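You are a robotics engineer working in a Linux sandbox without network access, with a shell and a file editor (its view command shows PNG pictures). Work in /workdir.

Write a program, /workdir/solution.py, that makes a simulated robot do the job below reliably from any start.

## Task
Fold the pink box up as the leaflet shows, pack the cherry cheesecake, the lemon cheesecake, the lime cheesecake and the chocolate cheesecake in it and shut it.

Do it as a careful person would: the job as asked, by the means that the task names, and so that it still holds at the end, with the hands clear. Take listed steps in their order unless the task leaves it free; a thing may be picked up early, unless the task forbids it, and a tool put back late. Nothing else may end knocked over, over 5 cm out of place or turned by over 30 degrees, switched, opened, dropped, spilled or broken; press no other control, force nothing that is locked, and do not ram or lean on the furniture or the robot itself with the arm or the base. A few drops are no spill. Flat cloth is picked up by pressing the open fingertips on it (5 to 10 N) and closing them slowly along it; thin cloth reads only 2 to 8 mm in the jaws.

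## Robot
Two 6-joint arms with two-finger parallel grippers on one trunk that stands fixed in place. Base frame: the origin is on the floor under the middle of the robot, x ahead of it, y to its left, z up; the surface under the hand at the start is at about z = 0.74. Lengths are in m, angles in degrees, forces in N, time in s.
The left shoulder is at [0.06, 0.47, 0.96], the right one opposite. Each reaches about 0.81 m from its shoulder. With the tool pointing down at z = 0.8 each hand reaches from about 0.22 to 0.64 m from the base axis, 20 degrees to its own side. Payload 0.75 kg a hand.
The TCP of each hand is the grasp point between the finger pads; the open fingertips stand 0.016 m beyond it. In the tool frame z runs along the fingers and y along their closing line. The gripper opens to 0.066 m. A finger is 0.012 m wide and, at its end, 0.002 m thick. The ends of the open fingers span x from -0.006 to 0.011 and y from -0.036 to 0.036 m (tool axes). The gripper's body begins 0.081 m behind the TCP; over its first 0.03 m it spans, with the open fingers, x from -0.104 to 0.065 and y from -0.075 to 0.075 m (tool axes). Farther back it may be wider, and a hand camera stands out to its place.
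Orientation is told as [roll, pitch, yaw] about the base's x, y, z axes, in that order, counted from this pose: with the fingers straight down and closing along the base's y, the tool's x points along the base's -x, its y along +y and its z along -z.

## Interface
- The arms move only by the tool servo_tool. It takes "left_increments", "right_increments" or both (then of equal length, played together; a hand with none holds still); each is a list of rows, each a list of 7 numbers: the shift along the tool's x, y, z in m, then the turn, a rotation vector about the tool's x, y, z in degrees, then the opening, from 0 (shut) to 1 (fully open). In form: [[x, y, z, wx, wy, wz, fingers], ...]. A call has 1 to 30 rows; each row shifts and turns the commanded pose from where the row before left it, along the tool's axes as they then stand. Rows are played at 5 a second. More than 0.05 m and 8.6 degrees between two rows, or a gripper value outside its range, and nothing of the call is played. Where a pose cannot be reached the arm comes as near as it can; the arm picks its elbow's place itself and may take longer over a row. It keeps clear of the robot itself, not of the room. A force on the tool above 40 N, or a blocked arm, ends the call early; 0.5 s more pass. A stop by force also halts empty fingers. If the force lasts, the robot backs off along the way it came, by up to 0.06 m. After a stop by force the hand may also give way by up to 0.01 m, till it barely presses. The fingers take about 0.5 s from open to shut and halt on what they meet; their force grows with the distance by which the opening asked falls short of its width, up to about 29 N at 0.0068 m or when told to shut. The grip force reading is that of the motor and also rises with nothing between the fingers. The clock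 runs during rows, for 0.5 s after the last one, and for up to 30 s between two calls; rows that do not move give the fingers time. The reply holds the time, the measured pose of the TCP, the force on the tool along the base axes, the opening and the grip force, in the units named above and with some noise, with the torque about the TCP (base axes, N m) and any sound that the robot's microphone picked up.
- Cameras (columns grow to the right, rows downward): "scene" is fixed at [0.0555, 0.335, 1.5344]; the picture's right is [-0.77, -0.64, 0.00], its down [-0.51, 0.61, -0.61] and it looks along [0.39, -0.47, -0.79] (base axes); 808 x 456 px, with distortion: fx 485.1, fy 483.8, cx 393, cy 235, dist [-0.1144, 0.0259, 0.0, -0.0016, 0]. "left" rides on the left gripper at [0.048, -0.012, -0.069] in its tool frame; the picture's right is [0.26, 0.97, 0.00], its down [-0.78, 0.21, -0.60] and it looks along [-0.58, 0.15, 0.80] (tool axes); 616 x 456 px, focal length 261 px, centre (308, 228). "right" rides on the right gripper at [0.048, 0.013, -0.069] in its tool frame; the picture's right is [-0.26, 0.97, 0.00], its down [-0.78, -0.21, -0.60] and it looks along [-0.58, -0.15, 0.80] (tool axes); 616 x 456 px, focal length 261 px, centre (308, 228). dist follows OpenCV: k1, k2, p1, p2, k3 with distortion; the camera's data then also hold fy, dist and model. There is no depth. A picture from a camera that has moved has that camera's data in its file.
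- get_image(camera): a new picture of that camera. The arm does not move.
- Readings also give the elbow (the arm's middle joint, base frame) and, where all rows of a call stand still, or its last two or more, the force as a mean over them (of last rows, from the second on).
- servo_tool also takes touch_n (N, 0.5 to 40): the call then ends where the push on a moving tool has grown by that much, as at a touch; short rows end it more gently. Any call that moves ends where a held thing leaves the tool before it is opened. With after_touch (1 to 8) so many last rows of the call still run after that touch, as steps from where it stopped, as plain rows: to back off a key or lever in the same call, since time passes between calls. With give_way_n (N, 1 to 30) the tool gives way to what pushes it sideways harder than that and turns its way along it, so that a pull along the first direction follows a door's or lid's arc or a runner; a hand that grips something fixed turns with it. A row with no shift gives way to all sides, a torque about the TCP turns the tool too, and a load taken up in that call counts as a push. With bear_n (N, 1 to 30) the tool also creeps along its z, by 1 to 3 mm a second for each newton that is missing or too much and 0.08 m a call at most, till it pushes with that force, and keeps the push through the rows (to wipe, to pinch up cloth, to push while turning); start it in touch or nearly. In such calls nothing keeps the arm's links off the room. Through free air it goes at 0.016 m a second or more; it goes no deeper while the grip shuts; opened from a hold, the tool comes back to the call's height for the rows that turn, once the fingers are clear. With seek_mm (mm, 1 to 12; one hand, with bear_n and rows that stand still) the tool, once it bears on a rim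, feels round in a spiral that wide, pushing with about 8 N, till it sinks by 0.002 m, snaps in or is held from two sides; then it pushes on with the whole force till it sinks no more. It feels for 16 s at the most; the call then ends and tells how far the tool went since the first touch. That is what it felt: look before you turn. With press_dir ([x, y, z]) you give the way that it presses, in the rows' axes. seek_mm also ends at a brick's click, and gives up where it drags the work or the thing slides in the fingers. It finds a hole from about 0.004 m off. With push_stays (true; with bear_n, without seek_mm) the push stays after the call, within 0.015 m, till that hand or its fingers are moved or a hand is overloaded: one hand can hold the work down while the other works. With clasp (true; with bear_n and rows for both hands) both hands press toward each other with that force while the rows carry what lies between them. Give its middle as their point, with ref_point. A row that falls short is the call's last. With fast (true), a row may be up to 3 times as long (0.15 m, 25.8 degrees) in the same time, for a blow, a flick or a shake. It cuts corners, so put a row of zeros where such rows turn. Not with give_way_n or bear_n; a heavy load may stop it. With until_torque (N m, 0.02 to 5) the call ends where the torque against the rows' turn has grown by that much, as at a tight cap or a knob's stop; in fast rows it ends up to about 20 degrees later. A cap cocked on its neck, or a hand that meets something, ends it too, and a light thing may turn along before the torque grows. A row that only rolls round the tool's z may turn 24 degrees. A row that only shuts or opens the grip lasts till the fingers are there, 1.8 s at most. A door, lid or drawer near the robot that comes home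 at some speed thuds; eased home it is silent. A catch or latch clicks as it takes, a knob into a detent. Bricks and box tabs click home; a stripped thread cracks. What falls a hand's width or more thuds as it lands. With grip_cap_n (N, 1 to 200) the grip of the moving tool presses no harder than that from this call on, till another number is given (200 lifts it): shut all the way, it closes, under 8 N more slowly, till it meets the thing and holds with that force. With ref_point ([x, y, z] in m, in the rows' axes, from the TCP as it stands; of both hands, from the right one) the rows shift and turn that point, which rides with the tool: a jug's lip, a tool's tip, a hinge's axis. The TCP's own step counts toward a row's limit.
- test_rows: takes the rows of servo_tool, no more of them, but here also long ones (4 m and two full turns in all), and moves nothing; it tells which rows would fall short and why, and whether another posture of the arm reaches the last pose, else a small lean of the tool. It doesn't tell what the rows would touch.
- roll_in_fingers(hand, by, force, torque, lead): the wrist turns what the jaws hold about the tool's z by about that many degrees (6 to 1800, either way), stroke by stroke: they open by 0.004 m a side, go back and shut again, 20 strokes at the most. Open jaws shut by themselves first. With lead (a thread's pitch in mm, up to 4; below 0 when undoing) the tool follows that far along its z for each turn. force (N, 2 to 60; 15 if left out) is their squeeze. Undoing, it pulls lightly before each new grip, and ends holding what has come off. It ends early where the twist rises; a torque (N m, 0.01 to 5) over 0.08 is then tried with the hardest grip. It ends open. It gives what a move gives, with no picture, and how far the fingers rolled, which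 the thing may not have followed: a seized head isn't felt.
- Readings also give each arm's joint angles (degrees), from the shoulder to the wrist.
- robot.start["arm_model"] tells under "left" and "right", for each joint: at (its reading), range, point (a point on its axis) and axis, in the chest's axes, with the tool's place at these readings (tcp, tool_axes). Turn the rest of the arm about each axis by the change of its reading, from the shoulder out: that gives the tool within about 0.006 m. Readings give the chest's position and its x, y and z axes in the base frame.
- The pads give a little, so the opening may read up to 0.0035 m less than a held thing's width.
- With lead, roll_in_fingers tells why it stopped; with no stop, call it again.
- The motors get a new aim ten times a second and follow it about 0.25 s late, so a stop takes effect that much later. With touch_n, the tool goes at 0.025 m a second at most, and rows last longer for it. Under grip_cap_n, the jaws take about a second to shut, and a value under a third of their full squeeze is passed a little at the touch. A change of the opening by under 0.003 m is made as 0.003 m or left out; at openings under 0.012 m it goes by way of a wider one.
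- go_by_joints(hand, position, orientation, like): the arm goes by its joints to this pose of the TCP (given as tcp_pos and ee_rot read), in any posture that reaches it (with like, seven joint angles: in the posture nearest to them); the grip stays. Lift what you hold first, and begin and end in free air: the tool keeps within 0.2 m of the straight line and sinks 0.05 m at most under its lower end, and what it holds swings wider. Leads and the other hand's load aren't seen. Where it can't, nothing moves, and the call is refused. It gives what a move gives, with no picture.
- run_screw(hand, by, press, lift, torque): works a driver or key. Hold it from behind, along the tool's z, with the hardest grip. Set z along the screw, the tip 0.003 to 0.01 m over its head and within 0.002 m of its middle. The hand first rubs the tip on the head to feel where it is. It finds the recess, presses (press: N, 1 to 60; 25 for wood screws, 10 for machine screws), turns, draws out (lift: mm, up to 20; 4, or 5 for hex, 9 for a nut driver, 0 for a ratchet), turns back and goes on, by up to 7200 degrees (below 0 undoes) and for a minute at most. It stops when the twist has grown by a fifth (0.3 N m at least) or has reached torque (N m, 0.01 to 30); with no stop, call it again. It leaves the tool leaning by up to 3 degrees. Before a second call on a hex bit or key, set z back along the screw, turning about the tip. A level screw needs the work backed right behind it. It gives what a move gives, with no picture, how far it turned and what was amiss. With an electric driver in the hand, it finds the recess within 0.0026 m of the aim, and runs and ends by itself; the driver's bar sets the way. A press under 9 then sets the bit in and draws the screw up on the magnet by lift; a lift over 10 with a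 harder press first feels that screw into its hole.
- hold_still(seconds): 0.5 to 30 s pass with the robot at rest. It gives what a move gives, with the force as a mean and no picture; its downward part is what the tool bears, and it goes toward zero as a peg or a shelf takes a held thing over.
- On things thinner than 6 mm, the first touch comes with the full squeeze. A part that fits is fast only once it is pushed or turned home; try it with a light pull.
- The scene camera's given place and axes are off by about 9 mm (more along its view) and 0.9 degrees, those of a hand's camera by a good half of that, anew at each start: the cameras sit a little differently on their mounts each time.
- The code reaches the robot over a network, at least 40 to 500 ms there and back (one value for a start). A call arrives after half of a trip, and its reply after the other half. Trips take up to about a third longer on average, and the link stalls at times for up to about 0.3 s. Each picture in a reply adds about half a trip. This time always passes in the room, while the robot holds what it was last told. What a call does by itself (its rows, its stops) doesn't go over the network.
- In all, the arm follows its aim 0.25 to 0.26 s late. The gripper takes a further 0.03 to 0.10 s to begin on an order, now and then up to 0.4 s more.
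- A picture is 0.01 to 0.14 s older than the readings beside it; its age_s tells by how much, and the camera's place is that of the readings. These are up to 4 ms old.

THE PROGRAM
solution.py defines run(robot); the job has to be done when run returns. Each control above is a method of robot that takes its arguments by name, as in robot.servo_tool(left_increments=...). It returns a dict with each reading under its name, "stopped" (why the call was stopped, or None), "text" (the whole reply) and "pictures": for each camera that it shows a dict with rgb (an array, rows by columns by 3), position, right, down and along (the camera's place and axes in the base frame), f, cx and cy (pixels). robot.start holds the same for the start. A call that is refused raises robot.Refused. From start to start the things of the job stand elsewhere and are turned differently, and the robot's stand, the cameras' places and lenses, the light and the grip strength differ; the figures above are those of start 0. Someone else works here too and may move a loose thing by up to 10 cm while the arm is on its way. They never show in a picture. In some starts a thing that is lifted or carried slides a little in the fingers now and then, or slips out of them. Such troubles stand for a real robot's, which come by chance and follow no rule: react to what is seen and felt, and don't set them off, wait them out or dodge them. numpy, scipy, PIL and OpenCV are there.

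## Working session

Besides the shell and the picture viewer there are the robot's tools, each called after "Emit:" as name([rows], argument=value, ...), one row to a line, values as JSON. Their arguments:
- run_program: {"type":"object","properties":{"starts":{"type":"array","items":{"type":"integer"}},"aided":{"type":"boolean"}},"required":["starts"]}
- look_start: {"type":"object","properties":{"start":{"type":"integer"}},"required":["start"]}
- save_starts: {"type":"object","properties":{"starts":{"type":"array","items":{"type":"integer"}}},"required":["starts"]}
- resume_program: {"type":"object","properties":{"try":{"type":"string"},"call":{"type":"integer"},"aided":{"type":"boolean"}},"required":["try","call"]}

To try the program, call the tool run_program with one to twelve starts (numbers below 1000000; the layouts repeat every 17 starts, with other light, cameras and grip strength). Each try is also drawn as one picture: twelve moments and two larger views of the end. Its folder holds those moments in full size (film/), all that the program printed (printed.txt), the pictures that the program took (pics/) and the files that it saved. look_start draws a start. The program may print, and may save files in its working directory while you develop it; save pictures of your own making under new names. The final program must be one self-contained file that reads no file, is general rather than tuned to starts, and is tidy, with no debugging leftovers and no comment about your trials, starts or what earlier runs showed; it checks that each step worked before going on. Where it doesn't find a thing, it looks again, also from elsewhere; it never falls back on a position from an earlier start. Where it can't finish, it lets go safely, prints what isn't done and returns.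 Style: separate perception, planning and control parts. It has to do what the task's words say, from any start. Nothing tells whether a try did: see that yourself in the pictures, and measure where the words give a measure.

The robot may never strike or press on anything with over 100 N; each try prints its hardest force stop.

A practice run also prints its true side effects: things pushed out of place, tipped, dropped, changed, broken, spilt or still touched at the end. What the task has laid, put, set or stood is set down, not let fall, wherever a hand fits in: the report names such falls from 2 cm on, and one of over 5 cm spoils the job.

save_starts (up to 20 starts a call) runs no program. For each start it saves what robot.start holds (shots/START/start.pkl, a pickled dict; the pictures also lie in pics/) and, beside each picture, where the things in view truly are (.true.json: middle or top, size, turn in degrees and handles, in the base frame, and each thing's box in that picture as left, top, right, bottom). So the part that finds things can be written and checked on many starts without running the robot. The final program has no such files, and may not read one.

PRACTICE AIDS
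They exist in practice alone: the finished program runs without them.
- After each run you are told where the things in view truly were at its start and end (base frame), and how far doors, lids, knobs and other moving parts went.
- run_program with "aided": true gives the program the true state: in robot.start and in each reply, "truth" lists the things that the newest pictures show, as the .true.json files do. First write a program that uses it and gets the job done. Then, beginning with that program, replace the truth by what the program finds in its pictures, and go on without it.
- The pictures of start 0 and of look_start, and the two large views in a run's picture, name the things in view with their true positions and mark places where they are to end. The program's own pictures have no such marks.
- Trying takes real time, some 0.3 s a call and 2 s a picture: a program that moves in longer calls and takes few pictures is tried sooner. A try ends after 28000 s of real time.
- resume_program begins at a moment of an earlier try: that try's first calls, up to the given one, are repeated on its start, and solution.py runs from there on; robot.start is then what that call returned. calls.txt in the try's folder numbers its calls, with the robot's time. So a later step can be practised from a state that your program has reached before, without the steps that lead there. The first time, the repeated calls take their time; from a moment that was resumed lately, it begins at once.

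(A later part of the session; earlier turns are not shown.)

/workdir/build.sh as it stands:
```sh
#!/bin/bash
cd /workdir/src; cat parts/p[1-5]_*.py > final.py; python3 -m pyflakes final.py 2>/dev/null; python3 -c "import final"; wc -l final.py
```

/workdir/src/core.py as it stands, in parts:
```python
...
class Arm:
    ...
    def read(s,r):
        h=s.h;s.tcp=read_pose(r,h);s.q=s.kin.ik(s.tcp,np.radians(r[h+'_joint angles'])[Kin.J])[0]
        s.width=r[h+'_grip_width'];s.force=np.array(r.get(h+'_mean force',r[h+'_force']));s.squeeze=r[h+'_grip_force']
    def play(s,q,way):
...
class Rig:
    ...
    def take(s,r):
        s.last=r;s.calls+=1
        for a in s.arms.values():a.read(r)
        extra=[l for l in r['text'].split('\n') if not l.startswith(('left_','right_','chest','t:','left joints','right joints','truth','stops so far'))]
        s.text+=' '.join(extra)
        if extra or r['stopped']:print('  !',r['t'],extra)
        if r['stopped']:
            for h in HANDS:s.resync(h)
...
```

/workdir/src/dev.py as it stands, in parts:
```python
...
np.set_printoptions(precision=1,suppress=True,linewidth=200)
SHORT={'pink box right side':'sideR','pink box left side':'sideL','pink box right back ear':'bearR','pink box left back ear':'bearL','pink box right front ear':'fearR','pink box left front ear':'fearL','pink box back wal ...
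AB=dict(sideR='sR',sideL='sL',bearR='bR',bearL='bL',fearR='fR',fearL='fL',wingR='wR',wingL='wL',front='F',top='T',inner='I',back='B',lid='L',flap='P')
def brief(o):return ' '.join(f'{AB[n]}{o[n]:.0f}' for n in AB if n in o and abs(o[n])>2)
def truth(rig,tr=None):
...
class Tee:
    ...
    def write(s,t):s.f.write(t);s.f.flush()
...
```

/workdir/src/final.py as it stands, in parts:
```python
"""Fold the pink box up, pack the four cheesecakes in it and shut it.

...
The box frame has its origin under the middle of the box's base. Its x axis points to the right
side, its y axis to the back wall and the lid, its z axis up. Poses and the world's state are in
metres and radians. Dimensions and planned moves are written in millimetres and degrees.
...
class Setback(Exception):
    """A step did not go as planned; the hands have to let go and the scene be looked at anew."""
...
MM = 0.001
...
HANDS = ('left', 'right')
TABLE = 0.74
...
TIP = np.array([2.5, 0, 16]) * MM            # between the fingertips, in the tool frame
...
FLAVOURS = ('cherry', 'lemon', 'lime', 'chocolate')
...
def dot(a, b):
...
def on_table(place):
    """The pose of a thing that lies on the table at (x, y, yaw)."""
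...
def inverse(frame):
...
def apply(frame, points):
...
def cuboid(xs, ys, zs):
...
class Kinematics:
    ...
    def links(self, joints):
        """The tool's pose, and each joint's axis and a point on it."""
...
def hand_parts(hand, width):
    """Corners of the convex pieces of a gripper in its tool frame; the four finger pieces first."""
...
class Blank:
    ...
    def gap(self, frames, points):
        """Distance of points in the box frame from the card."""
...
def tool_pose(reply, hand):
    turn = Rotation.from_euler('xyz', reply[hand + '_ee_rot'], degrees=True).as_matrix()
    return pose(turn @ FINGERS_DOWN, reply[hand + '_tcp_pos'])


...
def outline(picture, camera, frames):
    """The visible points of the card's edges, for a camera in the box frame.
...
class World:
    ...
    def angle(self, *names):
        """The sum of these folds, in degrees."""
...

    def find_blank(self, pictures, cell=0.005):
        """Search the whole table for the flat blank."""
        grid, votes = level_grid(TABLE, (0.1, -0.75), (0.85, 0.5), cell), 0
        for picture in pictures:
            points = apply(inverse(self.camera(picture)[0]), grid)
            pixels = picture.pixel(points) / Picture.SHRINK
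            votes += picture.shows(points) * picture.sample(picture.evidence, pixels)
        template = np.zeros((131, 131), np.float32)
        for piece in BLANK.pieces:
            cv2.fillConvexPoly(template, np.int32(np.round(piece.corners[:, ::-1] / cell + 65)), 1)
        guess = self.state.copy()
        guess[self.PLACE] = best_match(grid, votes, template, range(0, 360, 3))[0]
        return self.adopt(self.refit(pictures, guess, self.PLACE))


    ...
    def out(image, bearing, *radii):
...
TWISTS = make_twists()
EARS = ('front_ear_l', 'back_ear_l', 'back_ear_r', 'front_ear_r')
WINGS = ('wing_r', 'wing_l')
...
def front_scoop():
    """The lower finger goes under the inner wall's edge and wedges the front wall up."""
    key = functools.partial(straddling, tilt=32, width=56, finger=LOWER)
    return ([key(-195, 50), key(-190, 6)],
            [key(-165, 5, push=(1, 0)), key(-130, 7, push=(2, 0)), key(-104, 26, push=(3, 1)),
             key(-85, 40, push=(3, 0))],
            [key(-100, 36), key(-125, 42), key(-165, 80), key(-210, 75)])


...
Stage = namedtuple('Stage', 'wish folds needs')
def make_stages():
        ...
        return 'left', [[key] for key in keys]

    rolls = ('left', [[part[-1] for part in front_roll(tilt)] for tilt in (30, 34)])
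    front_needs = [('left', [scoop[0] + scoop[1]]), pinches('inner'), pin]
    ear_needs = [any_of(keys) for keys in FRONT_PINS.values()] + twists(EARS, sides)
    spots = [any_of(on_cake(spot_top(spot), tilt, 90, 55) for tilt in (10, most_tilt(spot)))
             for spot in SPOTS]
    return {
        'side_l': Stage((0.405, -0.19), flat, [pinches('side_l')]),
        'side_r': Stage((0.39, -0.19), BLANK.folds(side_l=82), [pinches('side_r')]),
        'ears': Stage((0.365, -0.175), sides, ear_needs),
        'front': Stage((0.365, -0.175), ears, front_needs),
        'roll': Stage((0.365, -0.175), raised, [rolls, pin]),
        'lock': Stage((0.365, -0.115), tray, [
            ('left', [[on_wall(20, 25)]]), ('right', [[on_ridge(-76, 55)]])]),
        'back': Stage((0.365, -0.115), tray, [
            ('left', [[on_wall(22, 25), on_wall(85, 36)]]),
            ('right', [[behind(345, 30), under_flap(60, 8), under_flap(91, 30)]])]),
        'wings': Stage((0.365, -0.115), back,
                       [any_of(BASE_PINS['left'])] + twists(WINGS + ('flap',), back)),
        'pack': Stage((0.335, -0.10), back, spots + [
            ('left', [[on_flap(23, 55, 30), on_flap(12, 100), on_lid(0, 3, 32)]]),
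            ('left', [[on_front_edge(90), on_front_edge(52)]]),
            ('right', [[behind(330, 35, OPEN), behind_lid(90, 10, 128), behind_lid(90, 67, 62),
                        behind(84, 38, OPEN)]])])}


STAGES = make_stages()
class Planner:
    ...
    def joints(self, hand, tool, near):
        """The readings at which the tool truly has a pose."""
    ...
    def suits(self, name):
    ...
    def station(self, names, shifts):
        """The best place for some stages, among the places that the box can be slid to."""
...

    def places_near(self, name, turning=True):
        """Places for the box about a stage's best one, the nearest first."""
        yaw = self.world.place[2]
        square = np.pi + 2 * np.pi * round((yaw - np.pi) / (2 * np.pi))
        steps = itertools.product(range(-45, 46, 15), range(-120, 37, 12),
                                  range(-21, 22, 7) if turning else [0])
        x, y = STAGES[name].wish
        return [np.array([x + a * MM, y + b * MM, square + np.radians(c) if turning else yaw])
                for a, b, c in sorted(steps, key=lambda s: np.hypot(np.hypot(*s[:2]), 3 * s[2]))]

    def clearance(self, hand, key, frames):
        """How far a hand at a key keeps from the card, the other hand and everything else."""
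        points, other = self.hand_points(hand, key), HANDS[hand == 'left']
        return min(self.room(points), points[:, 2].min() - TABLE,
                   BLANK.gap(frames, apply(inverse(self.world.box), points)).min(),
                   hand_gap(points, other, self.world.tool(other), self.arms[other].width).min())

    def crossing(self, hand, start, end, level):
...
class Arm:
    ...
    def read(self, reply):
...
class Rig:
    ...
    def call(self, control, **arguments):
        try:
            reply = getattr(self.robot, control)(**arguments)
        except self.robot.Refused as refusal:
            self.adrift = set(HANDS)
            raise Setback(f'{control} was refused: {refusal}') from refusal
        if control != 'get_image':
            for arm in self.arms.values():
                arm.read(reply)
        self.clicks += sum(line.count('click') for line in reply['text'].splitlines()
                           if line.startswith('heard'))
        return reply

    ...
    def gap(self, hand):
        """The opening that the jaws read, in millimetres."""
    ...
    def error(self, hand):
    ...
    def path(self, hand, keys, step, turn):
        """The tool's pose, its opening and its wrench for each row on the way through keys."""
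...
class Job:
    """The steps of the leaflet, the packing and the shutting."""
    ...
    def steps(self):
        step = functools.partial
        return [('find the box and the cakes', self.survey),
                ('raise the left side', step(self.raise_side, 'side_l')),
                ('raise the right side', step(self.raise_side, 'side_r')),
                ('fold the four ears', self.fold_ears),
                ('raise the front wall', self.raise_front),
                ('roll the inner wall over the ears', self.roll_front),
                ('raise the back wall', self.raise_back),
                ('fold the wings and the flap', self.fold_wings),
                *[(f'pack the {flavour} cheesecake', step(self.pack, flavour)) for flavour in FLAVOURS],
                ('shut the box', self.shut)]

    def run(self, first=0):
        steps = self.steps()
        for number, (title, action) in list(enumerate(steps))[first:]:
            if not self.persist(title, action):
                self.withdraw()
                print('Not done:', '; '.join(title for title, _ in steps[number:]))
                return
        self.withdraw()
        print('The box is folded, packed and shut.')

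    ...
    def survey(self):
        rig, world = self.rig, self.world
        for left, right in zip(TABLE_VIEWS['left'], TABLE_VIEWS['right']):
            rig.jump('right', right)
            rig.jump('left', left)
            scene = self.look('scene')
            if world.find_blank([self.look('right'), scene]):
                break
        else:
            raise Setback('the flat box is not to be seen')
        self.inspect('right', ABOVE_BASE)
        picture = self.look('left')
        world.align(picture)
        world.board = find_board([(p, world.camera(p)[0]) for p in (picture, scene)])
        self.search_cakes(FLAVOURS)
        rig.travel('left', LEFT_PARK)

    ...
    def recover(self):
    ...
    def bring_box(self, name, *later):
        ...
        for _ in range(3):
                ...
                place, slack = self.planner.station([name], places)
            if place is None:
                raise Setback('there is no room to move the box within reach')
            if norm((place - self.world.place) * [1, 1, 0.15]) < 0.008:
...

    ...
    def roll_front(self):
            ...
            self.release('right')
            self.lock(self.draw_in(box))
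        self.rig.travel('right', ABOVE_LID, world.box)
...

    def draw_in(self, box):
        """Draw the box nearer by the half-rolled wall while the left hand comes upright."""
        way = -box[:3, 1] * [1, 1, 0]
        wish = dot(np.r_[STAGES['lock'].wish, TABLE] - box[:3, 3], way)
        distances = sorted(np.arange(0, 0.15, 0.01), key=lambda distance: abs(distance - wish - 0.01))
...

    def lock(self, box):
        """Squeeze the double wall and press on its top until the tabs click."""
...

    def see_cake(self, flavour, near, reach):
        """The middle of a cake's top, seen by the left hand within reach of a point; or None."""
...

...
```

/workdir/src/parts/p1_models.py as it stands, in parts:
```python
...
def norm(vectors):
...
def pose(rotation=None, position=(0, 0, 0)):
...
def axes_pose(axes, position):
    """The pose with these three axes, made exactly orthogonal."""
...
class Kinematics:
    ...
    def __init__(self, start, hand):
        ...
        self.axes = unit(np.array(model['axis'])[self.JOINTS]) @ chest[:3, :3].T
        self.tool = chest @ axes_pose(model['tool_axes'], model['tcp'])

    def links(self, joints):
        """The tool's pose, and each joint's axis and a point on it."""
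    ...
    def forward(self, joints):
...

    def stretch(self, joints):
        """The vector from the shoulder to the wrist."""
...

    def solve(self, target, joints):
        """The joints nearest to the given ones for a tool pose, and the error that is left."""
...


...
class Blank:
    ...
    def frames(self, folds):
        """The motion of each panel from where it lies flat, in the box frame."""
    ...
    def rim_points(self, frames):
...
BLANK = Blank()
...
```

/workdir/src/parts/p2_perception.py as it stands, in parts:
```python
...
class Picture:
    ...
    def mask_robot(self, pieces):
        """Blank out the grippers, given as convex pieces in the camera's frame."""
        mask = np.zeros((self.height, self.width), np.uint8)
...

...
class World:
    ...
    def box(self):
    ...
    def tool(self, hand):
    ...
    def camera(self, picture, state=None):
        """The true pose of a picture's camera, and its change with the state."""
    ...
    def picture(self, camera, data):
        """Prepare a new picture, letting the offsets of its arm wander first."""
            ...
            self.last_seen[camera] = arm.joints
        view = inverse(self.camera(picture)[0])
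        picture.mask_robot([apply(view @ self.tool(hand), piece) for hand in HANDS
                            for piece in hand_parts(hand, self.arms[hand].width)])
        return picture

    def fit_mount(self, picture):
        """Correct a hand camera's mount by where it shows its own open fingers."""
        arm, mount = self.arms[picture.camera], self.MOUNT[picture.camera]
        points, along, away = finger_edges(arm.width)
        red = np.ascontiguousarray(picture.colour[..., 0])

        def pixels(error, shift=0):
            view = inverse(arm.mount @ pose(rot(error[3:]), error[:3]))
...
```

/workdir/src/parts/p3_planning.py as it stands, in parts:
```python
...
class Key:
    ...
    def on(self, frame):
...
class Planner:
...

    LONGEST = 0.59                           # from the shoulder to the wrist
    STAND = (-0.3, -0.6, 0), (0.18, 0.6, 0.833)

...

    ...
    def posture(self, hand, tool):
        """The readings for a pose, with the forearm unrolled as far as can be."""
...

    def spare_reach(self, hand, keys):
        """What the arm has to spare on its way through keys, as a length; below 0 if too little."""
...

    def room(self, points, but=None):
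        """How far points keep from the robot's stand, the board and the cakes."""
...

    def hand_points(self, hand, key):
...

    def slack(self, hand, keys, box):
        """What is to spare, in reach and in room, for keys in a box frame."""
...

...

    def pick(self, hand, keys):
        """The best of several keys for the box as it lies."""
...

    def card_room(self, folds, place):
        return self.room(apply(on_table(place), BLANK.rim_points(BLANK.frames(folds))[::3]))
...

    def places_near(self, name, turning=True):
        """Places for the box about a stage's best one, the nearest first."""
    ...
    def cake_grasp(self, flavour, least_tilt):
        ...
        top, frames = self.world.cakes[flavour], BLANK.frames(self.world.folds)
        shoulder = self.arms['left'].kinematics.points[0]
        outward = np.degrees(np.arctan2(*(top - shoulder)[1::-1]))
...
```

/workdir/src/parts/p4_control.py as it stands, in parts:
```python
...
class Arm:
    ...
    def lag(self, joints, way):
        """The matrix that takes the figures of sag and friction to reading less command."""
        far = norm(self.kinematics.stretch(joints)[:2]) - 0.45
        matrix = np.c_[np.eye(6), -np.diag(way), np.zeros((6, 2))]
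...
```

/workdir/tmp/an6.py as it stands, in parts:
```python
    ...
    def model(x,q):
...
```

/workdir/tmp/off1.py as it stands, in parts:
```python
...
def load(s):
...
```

View /workdir/tmp/m1.png

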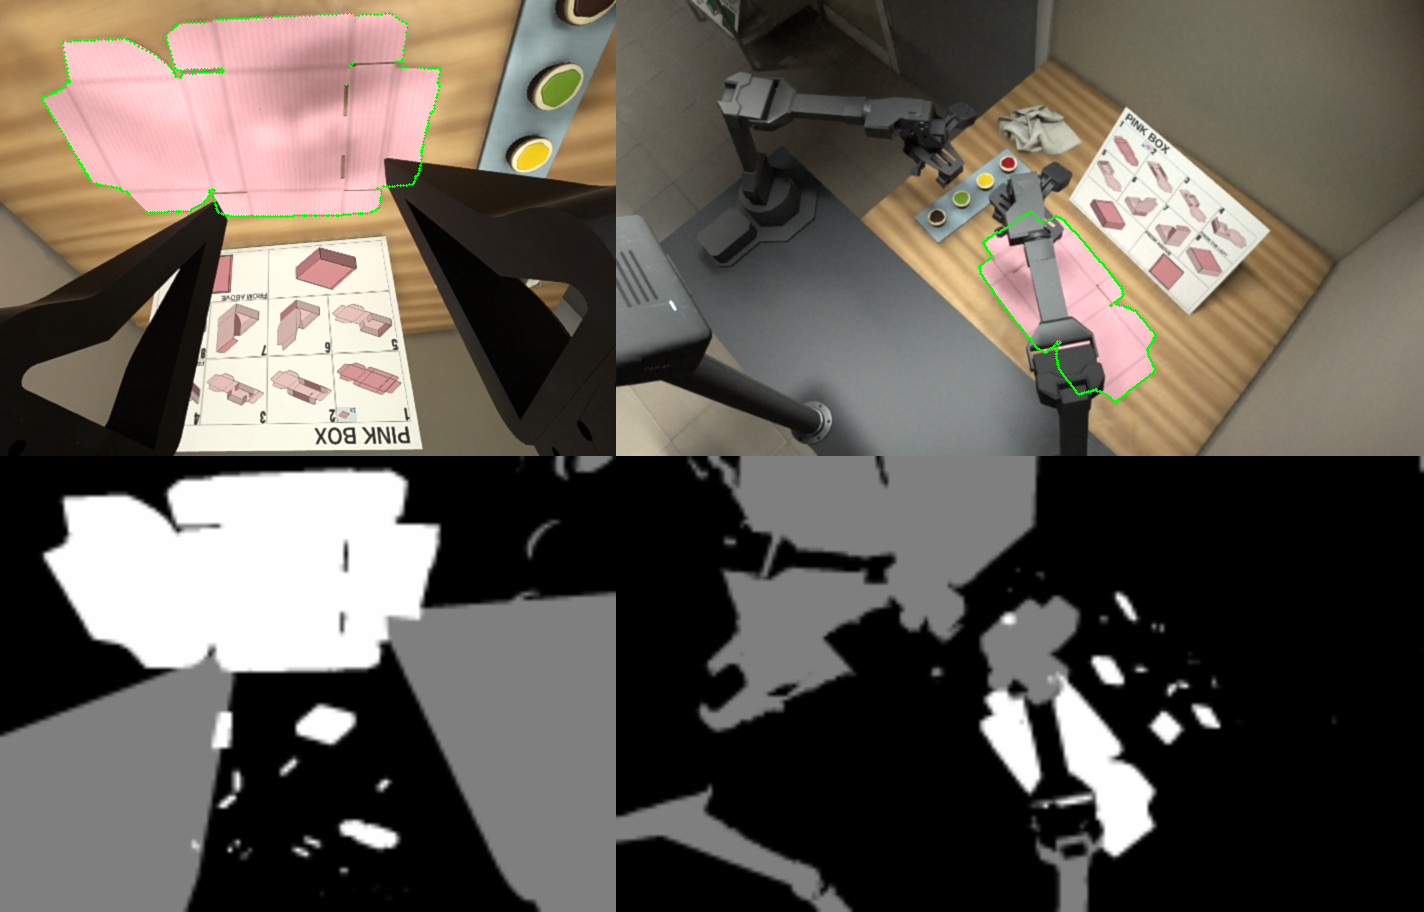

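```bash
cd /workdir/src/parts
python3 - <<'EOF'
s=open('p2_perception.py').read()
old=s[s.index("        view = inverse(self.camera(picture)[0])\n"):s.index("    def fit_mount(")]
new='''        view = inverse(self.camera(picture)[0])
        picture.mask_robot([apply(view, piece) for hand in HANDS for piece in self.robot_parts(hand)])
        return picture

    def robot_parts(self, hand):
        """Convex pieces that cover an arm and its gripper."""
        arm, block = self.arms[hand], cuboid(*[(-45, 45)] * 3)
        shoulder, elbow, _, wrist = arm.kinematics.links(arm.joints)[2][1:5]
        return [apply(self.tool(hand), piece) for piece in hand_parts(hand, arm.width)] + [
            np.vstack([block + elbow, block + end]) for end in (shoulder, wrist)]

'''
s=s.replace(old,new).replace('"""Blank out the grippers, given','"""Blank out the robot, given')
open('p2_perception.py','w').write(s)
EOF
/workdir/build.sh; cd /workdir; cat > tmp/t3.py <<'EOF'
from off1 import *
BOARD={2:(415,56,-84),6:(434,82,-78),9:(467,135,-108),10:(407,68,114),12:(500,128,-97)}
def setup(s):
    j,st,T=load(s);w=j.world
    b=BOARD.get(s) or (*np.array(T['cake board']['centre'][:2])*1e3,T['cake board']['yaw'])
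    w.board=np.array([b[0]/1e3,b[1]/1e3,np.radians(b[2]+90)])
    w.cakes={f:apply(on_table(w.board),(d/1e3,0,0.0335)) for f,d in zip(FLAVOURS,(-120,-40,40,120))}
    w.state[w.PLACE]=*T['pink box']['centre'][:2],np.radians(T['pink box']['yaw']%360)
    j.rig.arms['left'].joints=np.radians([-40,18,83,0,80,43])*np.sign(j.rig.arms['left'].joints[0]*0+1)*[-1,1,1,1,1,1] if s==12 else j.rig.arms['left'].joints
    return j
if __name__=='__main__':
  for s in eval(sys.argv[1]):
    j=setup(s);w=j.world;P=j.planner;o=[];t0=time.time()
    for names in(['side_l'],['side_r'],['ears','front','roll'],['front','roll'],['roll'],['lock'],['back','wings'],['wings'],['pack']):
        n=names[0];w.state[w.FOLDS:]=STAGES[n].folds
        if P.suits(n) and n!='lock':o.append(n+' ok');continue
        pl=P.places_near(n,n!='side_l')
        if n=='lock':
            way=-w.box[:3,1]*[1,1,0];wish=dot(np.r_[STAGES['lock'].wish,TABLE]-w.box[:3,3],way);pl=[w.place+d*way for d in sorted(np.arange(0,.15,.01),key=lambda d:abs(d-wish-.01))]
        p,sl=P.station(names,pl);tag=''
        if len(names)>1 and sl<0.002:p,sl=P.station(names[:1],pl);tag='*'
        if p is None:o.append(n+' NONE');continue
        w.state[w.PLACE]=p;o.append('%s%s(%.0f %.0f %.0f|%.0f)'%(n,tag,*p*[1e3,1e3,57.3],sl*1e3))
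    print(s,' '.join(o),'%.0fs'%(time.time()-t0),flush=True)
EOF
export OMP_NUM_THREADS=1; (timeout 550 python3 tmp/t3.py 'range(0,17,2)' > tmp/a.txt &  timeout 550 python3 tmp/t3.py 'range(1,17,2)' > tmp/b.txt; wait); cat tmp/a.txt tmp/b.txt
```

```text
2351 final.py
0 side_l ok side_r ok ears(365 -175 180|18) front ok roll ok lock(365 -105 180|22) back ok wings(350 -115 187|14) pack(320 -88 180|12) 4s
2 side_l ok side_r ok ears(380 -211 194|5) front ok roll ok lock(356 -114 194|18) back ok wings(350 -115 187|14) pack(320 -100 187|9) 106s
4 side_l ok side_r ok ears(365 -187 180|11) front ok roll ok lock(365 -107 180|21) back ok wings(350 -115 187|14) pack(320 -88 180|12) 4s
6 side_l ok side_r ok ears(365 -211 187|7) front ok roll ok lock(352 -102 187|21) back ok wings ok pack(320 -100 187|13) 59s
8 side_l(405 -190 194|37) side_r ok ears ok front ok roll ok lock(383 -103 194|26) back ok wings(350 -115 187|14) pack(320 -88 180|12) 5s
10 side_l ok side_r ok ears*(380 -235 180|14) front*(335 -235 201|6) roll(365 -187 180|11) lock(365 -137 180|-5) back(350 -127 187|9) wings ok pack(320 -124 201|3) 172s
12 side_l(405 -190 168|55) side_r ok ears ok front(365 -175 180|26) roll ok lock(365 -105 180|23) back ok wings(350 -115 187|14) pack(320 -88 180|12) 4s
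14 side_l ok side_r(390 -226 180|13) ears ok front(350 -199 187|11) roll ok lock(339 -110 187|16) back ok wings ok pack(320 -100 187|13) 3s
16 side_l ok side_r ok ears(365 -175 180|15) front ok roll ok lock(365 -105 180|22) back ok wings(350 -115 187|15) pack(320 -88 180|12) 4s
1 side_l ok side_r ok ears(350 -199 180|13) front ok roll ok lock(350 -109 180|27) back ok wings(350 -115 187|14) pack(320 -88 180|12) 7s
3 side_l(405 -190 195|37) side_r ok ears ok front ok roll ok lock(382 -103 195|27) back ok wings(350 -115 187|14) pack(320 -88 180|12) 4s
5 side_l(405 -226 184|15) side_r ok ears ok front(335 -223 187|10) roll ok lock(322 -114 187|12) back ok wings ok pack ok 3s
7 side_l ok side_r ok ears(365 -175 180|14) front ok roll ok lock(365 -105 180|22) back ok wings(350 -115 187|14) pack(320 -88 180|12) 4s
9 side_l ok side_r ok ears(365 -175 180|18) front ok roll ok lock(365 -105 180|23) back ok wings(350 -115 187|14) pack(320 -88 180|12) 4s
11 side_l ok side_r ok ears(365 -175 180|18) front ok roll ok lock(365 -105 180|23) back ok wings(350 -115 187|14) pack(320 -88 180|12) 4s
13 side_l ok side_r ok ears(365 -175 180|18) front ok roll ok lock(365 -105 180|22) back ok wings(350 -115 187|14) pack(320 -88 180|12) 4s
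15 side_l ok side_r ok ears ok front(365 -211 194|10) roll ok lock(341 -114 194|28) back ok wings(350 -115 187|14) pack(335 -88 187|11) 8s
```

```bash
cd /workdir/src/parts
python3 - <<'EOF'
s=open('p1_models.py').read()
s=s.replace("""        self.tool = chest @ axes_pose(model['tool_axes'], model['tcp'])
""","""        self.tool = chest @ axes_pose(model['tool_axes'], model['tcp'])
        self.shoulder, self.wrist = self.points[1], apply(inverse(self.tool), self.points[4])
""")
old=s[s.index("    def stretch(self, joints):"):s.index("    def solve(")]
s=s.replace(old,'''    def stretch(self, tool):
        """The vector from the shoulder to the wrist for a tool pose."""
        return apply(tool, self.wrist) - self.shoulder

''')
open('p1_models.py','w').write(s)
s=open('p4_control.py').read()
s=s.replace("far = norm(self.kinematics.stretch(joints)[:2]) - 0.45","far = norm(self.kinematics.stretch(self.kinematics.forward(joints))[:2]) - 0.45")
open('p4_control.py','w').write(s)
s=open('p3_planning.py').read()
old=s[s.index("    def spare_reach("):s.index("    def room(")]
s=s.replace(old,'''    def spare_stretch(self, hand, keys):
        return self.LONGEST - max(norm(self.arms[hand].kinematics.stretch(k.pose)) for k in keys)

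    def spare_reach(self, hand, keys):
        """What the arm has to spare on its way through keys, as a length; below 0 if too little."""
        kinematics, spare = self.arms[hand].kinematics, self.spare_stretch(hand, keys)
        if spare < self.LEAST_SLACK:
            return spare
        try:
            joints = self.posture(hand, keys[0].pose)
            for key in keys:
                joints = self.joints(hand, key.pose, joints)
                play = np.minimum(joints - kinematics.low, kinematics.high - joints).min()
                spare = min(spare, 0.2 * (play - np.radians(5)))
        except Unreachable:
            return -1
        return spare

''')
old=s[s.index("    def slack(self"):s.index("    def pick(")]
s=s.replace(old,'''    def slack(self, hand, keys, box, floor):
        """What is to spare, in reach and in room, for keys in a box frame; exact above a floor."""
        keys = [key.on(box) for key in keys]
        slack = self.spare_stretch(hand, keys)
        for key in keys:
            if slack > floor:
                slack = min(slack, self.room(self.hand_points(hand, key)) - 0.004)
        return min(slack, self.spare_reach(hand, keys)) if slack > floor else slack

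    def choose(self, hand, options, box, enough=0.006, floor=-np.inf):
        """The index of the first list of keys with enough slack, else of the one with the most."""
        slacks = []
        for keys in options:
            slacks.append(self.slack(hand, keys, box, max([floor] + slacks)))
            if slacks[-1] >= enough:
                break
        return int(np.argmax(slacks)), max(slacks)

''')
old=s[s.index("    def card_room("):s.index("    def places_near(")]
s=s.replace(old,'''    def station(self, names, places, enough=0.012):
        """The first place with enough slack for some stages, else the best; and its slack.

        Only places count that the box can be slid to.
        """
        def card_room(rim, place):
            return self.room(apply(on_table(place), rim)) - 0.004

        def need_slack(hand, options, place):
            return self.choose(hand, options, on_table(place), enough, best + 0.001)[1]

        def rim_of(folds):
            return BLANK.rim_points(BLANK.frames(folds))[::3]

        stages, now, rim = [STAGES[name] for name in names], self.world.place, rim_of(self.world.folds)
        tests = [functools.partial(card_room, rim_of(stage.folds)) for stage in stages]
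        tests += [functools.partial(need_slack, *need) for stage in stages for need in stage.needs]
        least_room = min(card_room(rim, now) - 0.002, 0)
        best, found = self.LEAST_SLACK, None
        for place in places:
            slack = np.inf
            for test in tests:
                slack = min(slack, test(place))
                if slack <= best + 0.001:
                    tests.insert(0, tests.pop(tests.index(test)))
                    break
            else:
                if all(card_room(rim, p) > least_room for p in np.linspace(now, place, 5)):
                    best, found = slack, place
            if best >= enough:
                break
        return found, best

    def suits(self, name):
        return self.station([name], [self.world.place], 0.002)[1] >= 0.002

''')
s=s.replace("""    STAND = (-0.3""","""    LEAST_SLACK = -0.012                     # what the margins can give up in need
    STAND = (-0.3""")
s=s.replace("shoulder = self.arms['left'].kinematics.points[0]","shoulder = self.arms['left'].kinematics.shoulder")
open('p3_planning.py','w').write(s)
s=open('p5_job.py').read()
s=s.replace("kinematics.points[0]","kinematics.shoulder")
open('p5_job.py','w').write(s)
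EOF
/workdir/build.sh; cd /workdir; cat > tmp/t4.py <<'EOF'
from t3 import *
j=setup(4);w=j.world;P=j.planner;w.board=None;w.cakes={}
k=j.rig.arms['left'].kinematics;print(k.points*1e3,k.wrist*1e3,[round(1e3*norm(k.stretch(k.forward(np.r_[0,0,np.radians(e),0,1,0])))) for e in(2,10,20,30,40)])
for n,places in dict(side_l=[(405,-190,180),(370,-190,180),(440,-190,180),(400,-240,155),(400,-190,205)],side_r=[(390,-190,180),(410,-190,180),(370,-190,180)],ears=[(365,-175,180),(365,-235,180),(400,-190,180),(410,-190,195),(410,-190,165)],front=[(365,-175,180)],roll=[(365,-175,180),(365,-200,180)],lock=[(365,-115,180),(350,-105,180)],back=[(365,-115,180),(350,-105,180)],wings=[(368,-120,183),(365,-105,180),(350,-105,180),(350,-115,187),(335,-100,180),(320,-90,180)],pack=[(335,-100,180),(320,-90,180),(350,-100,180),(335,-100,187)]).items():
    for p in places:
        print(n,p,[(h[0],round(1e3*P.choose(h,o,on_table(np.array(p)/[1e3,1e3,57.3]),1)[1])) for h,o in STAGES[n].needs])
EOF
export OMP_NUM_THREADS=1; python3 tmp/t4.py;  timeout 550 python3 tmp/t3.py '[2,6,10]'
```

```text
2365 final.py
[[  60.   470.   912. ]
 [  60.   470.   960. ]
 [ 136.   376.3 1241.1]
 [ 261.3  221.6 1222.4]
 [ 324.   144.2 1213.1]
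 [ 323.1  145.2 1108.3]] [  -0.    -0.  -199.8] [604, 606, 604, 598, 587]
side_l (405, -190, 180) [('r', 46)]
side_l (370, -190, 180) [('r', 65)]
side_l (440, -190, 180) [('r', 22)]
side_l (400, -240, 155) [('r', 80)]
side_l (400, -190, 205) [('r', 36)]
side_r (390, -190, 180) [('r', 25)]
side_r (410, -190, 180) [('r', 26)]
side_r (370, -190, 180) [('r', 5)]
ears (365, -175, 180) [('l', 51), ('l', 63), ('r', 18), ('r', 104), ('r', 29), ('r', 24)]
ears (365, -235, 180) [('l', 51), ('l', 40), ('r', 53), ('r', 117), ('r', 29), ('r', 24)]
ears (400, -190, 180) [('l', 71), ('l', 45), ('r', 1), ('r', 92), ('r', 60), ('r', 57)]
ears (410, -190, 195) [('l', 40), ('l', 66), ('r', -4), ('r', 72), ('r', 92), ('r', 51)]
ears (410, -190, 165) [('l', 56), ('l', -11), ('r', -4), ('r', 101), ('r', 48), ('r', 80)]
front (365, -175, 180) [('l', 29), ('r', 34), ('r', 106)]
roll (365, -175, 180) [('l', 31), ('r', 106)]
roll (365, -200, 180) [('l', 13), ('r', 106)]
lock (365, -115, 180) [('l', 14), ('r', 65)]
lock (350, -105, 180) [('l', 30), ('r', 68)]
back (365, -115, 180) [('l', 9), ('r', 106)]
back (350, -105, 180) [('l', 25), ('r', 91)]
wings (368, -120, 183) [('l', 10), ('r', 8), ('r', 14), ('r', 118)]
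wings (365, -105, 180) [('l', 20), ('r', -7), ('r', 17), ('r', 105)]
wings (350, -105, 180) [('l', 27), ('r', -14), ('r', 23), ('r', 90)]
wings (350, -115, 187) [('l', 25), ('r', 14), ('r', 15), ('r', 114)]
wings (335, -100, 180) [('l', 36), ('r', -1000), ('r', 28), ('r', 75)]
wings (320, -90, 180) [('l', 47), ('r', -1000), ('r', 30), ('r', 61)]
pack (335, -100, 180) [('l', -3), ('l', 25), ('l', 26), ('l', 46), ('l', 19), ('l', 23), ('r', 76)]
pack (320, -90, 180) [('l', 14), ('l', 31), ('l', 38), ('l', 31), ('l', 35), ('l', 39), ('r', 61)]
pack (350, -100, 180) [('l', -13), ('l', 19), ('l', 18), ('l', 43), ('l', 11), ('l', 16), ('r', 91)]
pack (335, -100, 187) [('l', 6), ('l', 25), ('l', 33), ('l', 37), ('l', 23), ('l', 27), ('r', 96)]
2 side_l ok side_r ok ears(380 -211 194|5) front ok roll ok lock(356 -114 194|18) back ok wings(350 -115 187|14) pack(320 -100 187|9) 5s
6 side_l ok side_r ok ears(365 -211 187|7) front ok roll ok lock(352 -102 187|21) back ok wings ok pack(320 -100 187|13) 3s
10 side_l ok side_r ok ears*(380 -235 180|14) front*(335 -235 201|6) roll(365 -199 180|14) lock(365 -129 180|2) back(350 -127 187|9) wings ok pack(320 -124 201|3) 15s
```

```bash
cd /workdir/src/parts
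python3 - <<'EOF'
import re
s=open('p3_planning.py').read()
for a,b in (("Stage((0.405, -0.19), flat","Stage((405, -190, 180), flat"),("Stage((0.39, -0.19), BLANK","Stage((395, -190, 180), BLANK"),
 ("'ears': Stage((0.365, -0.175)","'ears': Stage((365, -180, 183)"),("'front': Stage((0.365, -0.175)","'front': Stage((365, -180, 183)"),("'roll': Stage((0.365, -0.175)","'roll': Stage((365, -180, 183)"),
 ("'lock': Stage((0.365, -0.115)","'lock': Stage((360, -118, 183)"),("'back': Stage((0.365, -0.115)","'back': Stage((355, -118, 185)"),("'wings': Stage((0.365, -0.115)","'wings': Stage((355, -118, 185)"),("Stage((0.335, -0.10)","Stage((325, -95, 183)")):
    assert a in s,a;s=s.replace(a,b)
old=s[s.index("    def places_near("):s.index("    def clearance(")]
s=s.replace(old,'''    def places_near(self, name, turning=True):
        """Places for the box about a stage's best one, the nearest first."""
        steps = itertools.product(range(-45, 46, 15), range(-120, 37, 12),
                                  range(-21, 22, 7) if turning else [0])
        ordered = sorted(steps, key=lambda step: norm(np.multiply(step, (1, 1, 3))))
        places = (np.array(ordered) + STAGES[name].wish) * [MM, MM, np.radians(1)]
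        yaw = self.world.place[2]
        places[:, 2] = yaw + turning * ((places[:, 2] - yaw + np.pi) % (2 * np.pi) - np.pi)
        return places

    def places_ahead(self, name):
        """Places straight towards the box's front, those nearest to a stage's best one first."""
        way = -self.world.box[:3, 1] * [1, 1, 0]
        places = [self.world.place + distance * MM * way for distance in range(20, 150, 8)]
        return sorted(places, key=lambda place: norm(place[:2] / MM - STAGES[name].wish[:2]))

''')
open('p3_planning.py','w').write(s)
s=open('p5_job.py').read()
old=s[s.index("        way = -box[:3, 1] * [1, 1, 0]\n"):s.index("        if place is None:\n            raise Setback('there is no room to draw")]
s=s.replace(old,"        place = self.planner.station(['lock'], self.planner.places_ahead('lock'), 0.008)[0]\n")
s=s.replace("self.lock(self.draw_in(box))","self.lock(self.draw_in())").replace("def draw_in(self, box):","def draw_in(self):")
s=s.replace("def run(self, first=0):","def run(self):").replace("in list(enumerate(steps))[first:]:","in enumerate(steps):")
open('p5_job.py','w').write(s)
EOF
/workdir/build.sh
cat > /workdir/src/devlog.py <<'EOF'
"""development wrapper: logs beside the final program, which itself ignores the truth"""
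import os
os.environ['OMP_NUM_THREADS']='1'
import sys,pickle,glob,time,traceback,copy
import final as F
from final import *
cv2.setNumThreads(1)
try:
    import threadpoolctl;threadpoolctl.threadpool_limits(1)
except Exception:pass
SHORT={'right side':'side_r','left side':'side_l','right back ear':'back_ear_r','left back ear':'back_ear_l','right front ear':'front_ear_r','left front ear':'front_ear_l','back wall':'back','front wall':'front','inner wall':'inner','wall top':'top','lid':'lid','lid flap':'flap','right lid wing':'wing_r','left lid wing':'wing_l'}
AB=dict(side_r='sR',side_l='sL',back_ear_r='bR',back_ear_l='bL',front_ear_r='fR',front_ear_l='fL',wing_r='wR',wing_l='wL',front='F',top='T',inner='I',back='B',lid='L',flap='P')
G=dict(t=0,calls=0,truth=[],known={},f=None)
def log(*a):
    if G['f']:print('%4.0f c%d'%(G['t'],G['calls']),*a,file=G['f'],flush=True)
def brief(o):return ' '.join(f'{AB[n]}{o[n]:.0f}' for n in AB if n in o and abs(o[n])>2.5)
def true_folds(tr):return {SHORT[t['name'][9:]]:t['now'] for t in tr if t['name'][9:] in SHORT}
def where(depth=2):
    st=[f for f in traceback.extract_stack() if f.filename.endswith('final.py')]
    st=[f for f in st if f.name not in('run','persist','move','follow','adopt','call','check','look')]
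    return '.'.join(f.name for f in st[-3:])
def ints(v):return '['+' '.join('%.0f'%x for x in v)+']'
def compare(w):
    tr=G['truth'];tf=true_folds(tr);e={n:w.angle(n) for n in AB};b=[t for t in tr if t['name']=='pink box']
    s='E'+ints(w.place*[1e3,1e3,57.3])+' '+brief(e)
    if b:s+=' | T'+ints([b[0]['centre'][0]*1e3,b[0]['centre'][1]*1e3,b[0]['yaw']%360])+(' tilt%d'%b[0]['tilt'] if b[0]['tilt'] else '')
    bad={n:v for n,v in tf.items() if abs(v-e[n])>3.5}
    return s+(' OFF '+' '.join(f'{AB[n]}{v:.0f}' for n,v in bad.items()) if bad else '')
def overlay(w,p,state=None,z=1):
    state=w.state if state is None else state
    o=np.clip(p.colour[...,::-1]*1.15,0,255).astype(np.uint8);o=cv2.resize(o,None,fx=z,fy=z)
    L=outline(p,inverse(on_table(state[w.PLACE]))@w.camera(p,state)[0],BLANK.frames(state[w.FOLDS:]))
    for uv,ou in zip(L.pixel,L.outer):cv2.circle(o,tuple(((uv+.5)*z-.5).round().astype(int).tolist()),1,(0,255,0) if ou else (255,255,0),-1)
    return o
def wrap(cls,name):
    def deco(fn):
        old=getattr(cls,name);setattr(cls,name,lambda s,*a,**k:fn(old,s,*a,**k))
    return deco
def install():
    @wrap(Rig,'call')
    def _(old,s,control,**k):
        try:r=old(s,control,**k)
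        except Setback as e:log('REFUSED',e);raise
        G['calls']+=1;G['t']=r.get('t',G['t']);G['last']=r
        if r.get('truth') and control=='get_image':G['truth']=r['truth']
        extra=[l for l in r['text'].split('\n') if l and not l.startswith(('left_','right_','chest','t:','left joints','right joints','truth','stops so far'))]
        if extra:log('  !',where(),' / '.join(extra)[:260])
        return r
    @wrap(Rig,'look')
    def _(old,s,camera):
        p=old(s,camera);p.call=G['calls'];return p
    @wrap(Rig,'move')
    def _(old,s,*a,**k):
        try:old(s,*a,**k)
        finally:
            B=s.world.box;r=G.get('last') or {}
            for h in HANDS:
                if h in k and r:log('    m',where(),h[0],'tip',ints(apply(inverse(B),apply(s.world.tool(h),TIP))*1e3),'err',ints(s.error(h)@B[:3,:3]*1e3),'F',ints(np.array(r.get(h+'_mean force',r[h+'_force']))@B[:3,:3]),'w%.1f sq%.0f'%(s.gap(h),r[h+'_grip_force']))
    @wrap(World,'adopt')
    def _(old,s,fit):
        G['fit']=fit;return old(s,fit)
    def looked(old,s,pics,*a,**k):
        ps=pics if isinstance(pics,list) else [pics];before=copy.deepcopy(s);t0=time.process_time()
        ok=old(s,pics,*a,**k);f=G['fit'];n=ps[0].call
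        pickle.dump((before,[(p.camera,p.call,p.joints) for p in ps],a,k,G['truth']),open(f'w{n:04d}.pkl','wb'))
        o=overlay(s,ps[0],f.state);cv2.putText(o,f'{n} {where()[-30:]} {"" if ok else "BAD"}',(5,20),0,.6,(255,255,255),2);cv2.imwrite(f'v{n:04d}.jpg',o)
        log('  see',where(),ps[0].camera[0],'ok' if ok else 'BAD',f'{f.matched}/{f.edges} s{f.stray:.3f} c{f.cover:.0f} {time.process_time()-t0:.1f}s',compare(s));return ok
    for n in('follow','align','find_blank'):wrap(World,n)(looked)
    @wrap(World,'fit_mount')
    def _(old,s,p):
        ok=old(s,p);log('  mount',p.camera,ok,ints(s.state[s.MOUNT[p.camera]]*1e3));return ok
    @wrap(Planner,'station')
    def _(old,s,names,places,*a):
        t0=time.process_time();r=old(s,names,places,*a)
        if len(places)>1:log('  station',names,None if r[0] is None else ints(r[0]*[1e3,1e3,57.3]),'%.0f'%(r[1]*1e3),'%.1fs'%(time.process_time()-t0))
        return r
    def cakes():return ' '.join(t['name'][:3]+ints(np.array(t['centre'])*1e3)+('tilt%d'%t['tilt'] if t['tilt']>3 else '') for t in G['truth'] if t['name'].endswith('cheesecake'))
    @wrap(Job,'see_cake')
    def _(old,s,fl,*a):
        r=old(s,fl,*a);log('  cake',fl,None if r is None else ints(r*1e3),'| T',cakes());return r
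    @wrap(Job,'search_cakes')
    def _(old,s,*a):
        try:old(s,*a)
        finally:log('  cakes',' '.join(k[:3]+ints(v*1e3) for k,v in s.world.cakes.items()),'board',None if s.world.board is None else ints(s.world.board*[1e3,1e3,57.3]),'| T',cakes())
    def save(s,tag):
        r=s.rig.robot;s.rig.robot=None
        try:pickle.dump((s,G['step'],G['calls'],G['t']),open(f'job_c{G["calls"]:04d}_t{G["t"]:.1f}_{tag}.pkl','wb'))
        finally:s.rig.robot=r
    @wrap(Job,'persist')
    def _(old,s,title,action):
        G['step']=G['titles'].index(title);log('STEP',title,time.strftime('%X'),'cpu %.0f'%time.process_time());save(s,'step')
        if G.get('until') and title.startswith(G['until']):raise SystemExit
        def act():
            try:action()
            except Setback as e:log('SETBACK',title,':',e,'@',' '.join(f'{f.name}:{f.lineno}' for f in traceback.extract_tb(e.__traceback__) if f.filename.endswith('final.py'))[-150:]);G['setbacks']=G.get('setbacks',0)+1;raise
        return old(s,title,act)
    @wrap(Job,'recover')
    def _(old,s):
        save(s,'recover')
        if G.get('setbacks',0)>G.get('patience',99):raise SystemExit
        try:old(s)
        except Setback as e:log('SETBACK in recover:',e,'@',' '.join(f'{f.name}:{f.lineno}' for f in traceback.extract_tb(e.__traceback__) if f.filename.endswith('final.py'))[-150:]);G['setbacks']=G.get('setbacks',0)+1;raise
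def main(robot,until=None,patience=99,prepare=None):
    G['f']=open('out.txt','w');G['until']=until;G['patience']=patience;install();F.print=lambda *a:log('PRINT',*a)
    st=robot.start;first=0;rec=False
    try:
        if st['t']>0:
            for f in sorted(glob.glob(f'/workdir/runs/*/job_*_t{st["t"]:.1f}_*.pkl'))[::-1]:
                job,first,G['calls'],G['t']=pickle.load(open(f,'rb'));rec='recover' in f
                if all(norm(job.rig.arms[h].reading[:3,3]-st[h+'_tcp_pos'])<0.0015 for h in HANDS):break
            else:raise RuntimeError('no pickle')
            log('resumed',f);job.rig.robot=robot
        else:job=Job(robot)
        steps=job.steps();G['titles']=[t for t,_ in steps];G['step']=first
        Job.steps=(lambda old:lambda s:old(s)[first:])(Job.steps)
        if prepare:prepare(job)
        if rec:job.recover()
        job.run()
    except SystemExit:log('EXIT')
    except Exception:log('CRASH',traceback.format_exc())
    log('END',time.strftime('%X'),'cpu %.0f'%time.process_time())
EOF
cat > /workdir/solution.py <<'EOF'
import sys;sys.path.insert(0,'/workdir/src')
import devlog
def run(robot):devlog.main(robot,until='fold the four',patience=2)
EOF
cat > /workdir/l.sh <<'EOF'
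#!/bin/bash
# l.sh RUN [start] : summary of all starts of a run, or the log of one
cd /workdir/runs
if [ -z "$2" ]; then for d in $(ls -d $1_* | sort -V); do echo "== $d: $(grep STEP $d/out.txt | tail -1 | cut -c1-60) // $(tail -1 $d/out.txt | cut -c1-40)"; grep -E "SETBACK|CRASH|Error|REFUSED|Not done" $d/out.txt | cut -c1-${W:-190}; done
else grep -E "${3:-.}" $1_start$2/out.txt | awk -v a=${A:-0} -v b=${B:-99999} '{c=substr($2,2)+0; if($2!~/^c[0-9]/||(c>=a&&c<=b))print}' | cut -c1-${W:-190}; fi
EOF
cat > /workdir/tmp/mv.py <<'EOF'
import sys,glob,cv2,numpy as np
# mv.py scale cols run_start:call,call ...
sc=float(sys.argv[1]);n=int(sys.argv[2]);ims=[]
for a in sys.argv[3:]:
    r,cs=a.split(':');r=r.replace('_','_start')
    for c in cs.split(','):
        fs=[f'/workdir/runs/{r}/v{int(c):04d}.jpg'] if '-' not in c else [f for f in sorted(glob.glob(f'/workdir/runs/{r}/v*.jpg')) if int(c.split('-')[0])<=int(f[-8:-4])<=int(c.split('-')[1])]
        for f in fs:
            im=cv2.imread(f)
            if im is None:im=cv2.imread(glob.glob(f'/workdir/runs/{r}/pics/{int(c):03d}_*.png')[0])
            im=cv2.resize(im,(616,456)) if im.shape[1]!=616 else im
            ims.append(cv2.resize(im,None,fx=sc,fy=sc,interpolation=cv2.INTER_AREA if sc<1 else cv2.INTER_CUBIC))
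while len(ims)%n:ims.append(ims[0]*0)
cv2.imwrite('/workdir/tmp/m1.png',np.vstack([np.hstack(ims[i:i+n]) for i in range(0,len(ims),n)]))
EOF
chmod +x /workdir/l.sh; df -h /workdir | tail -1; du -sh /workdir/runs; free -g | head -2
```

```text
2368 final.py
/dev/vda        252G  3.3G   78G   4% /
874M	/workdir/runs
               total        used        free      shared  buff/cache   available
Mem:               3           0           3           0           0           3
```

```bash
cd /workdir && cat solution.py && cat build.sh && wc -l src/parts/*.py src/devlog.py && ls runs | tail -5
```

```text
import sys;sys.path.insert(0,'/workdir/src')
import devlog
def run(robot):devlog.main(robot,until='fold the four',patience=2)
#!/bin/bash
cd /workdir/src; cat parts/p[1-5]_*.py > final.py; python3 -m pyflakes final.py 2>/dev/null; python3 -c "import final"; wc -l final.py
   334 src/parts/p1_models.py
   601 src/parts/p2_perception.py
   589 src/parts/p3_planning.py
   216 src/parts/p4_control.py
   628 src/parts/p5_job.py
   121 src/devlog.py
  2489 total
046_start4
047_start12
047_start14
047_start4
047_start5
```

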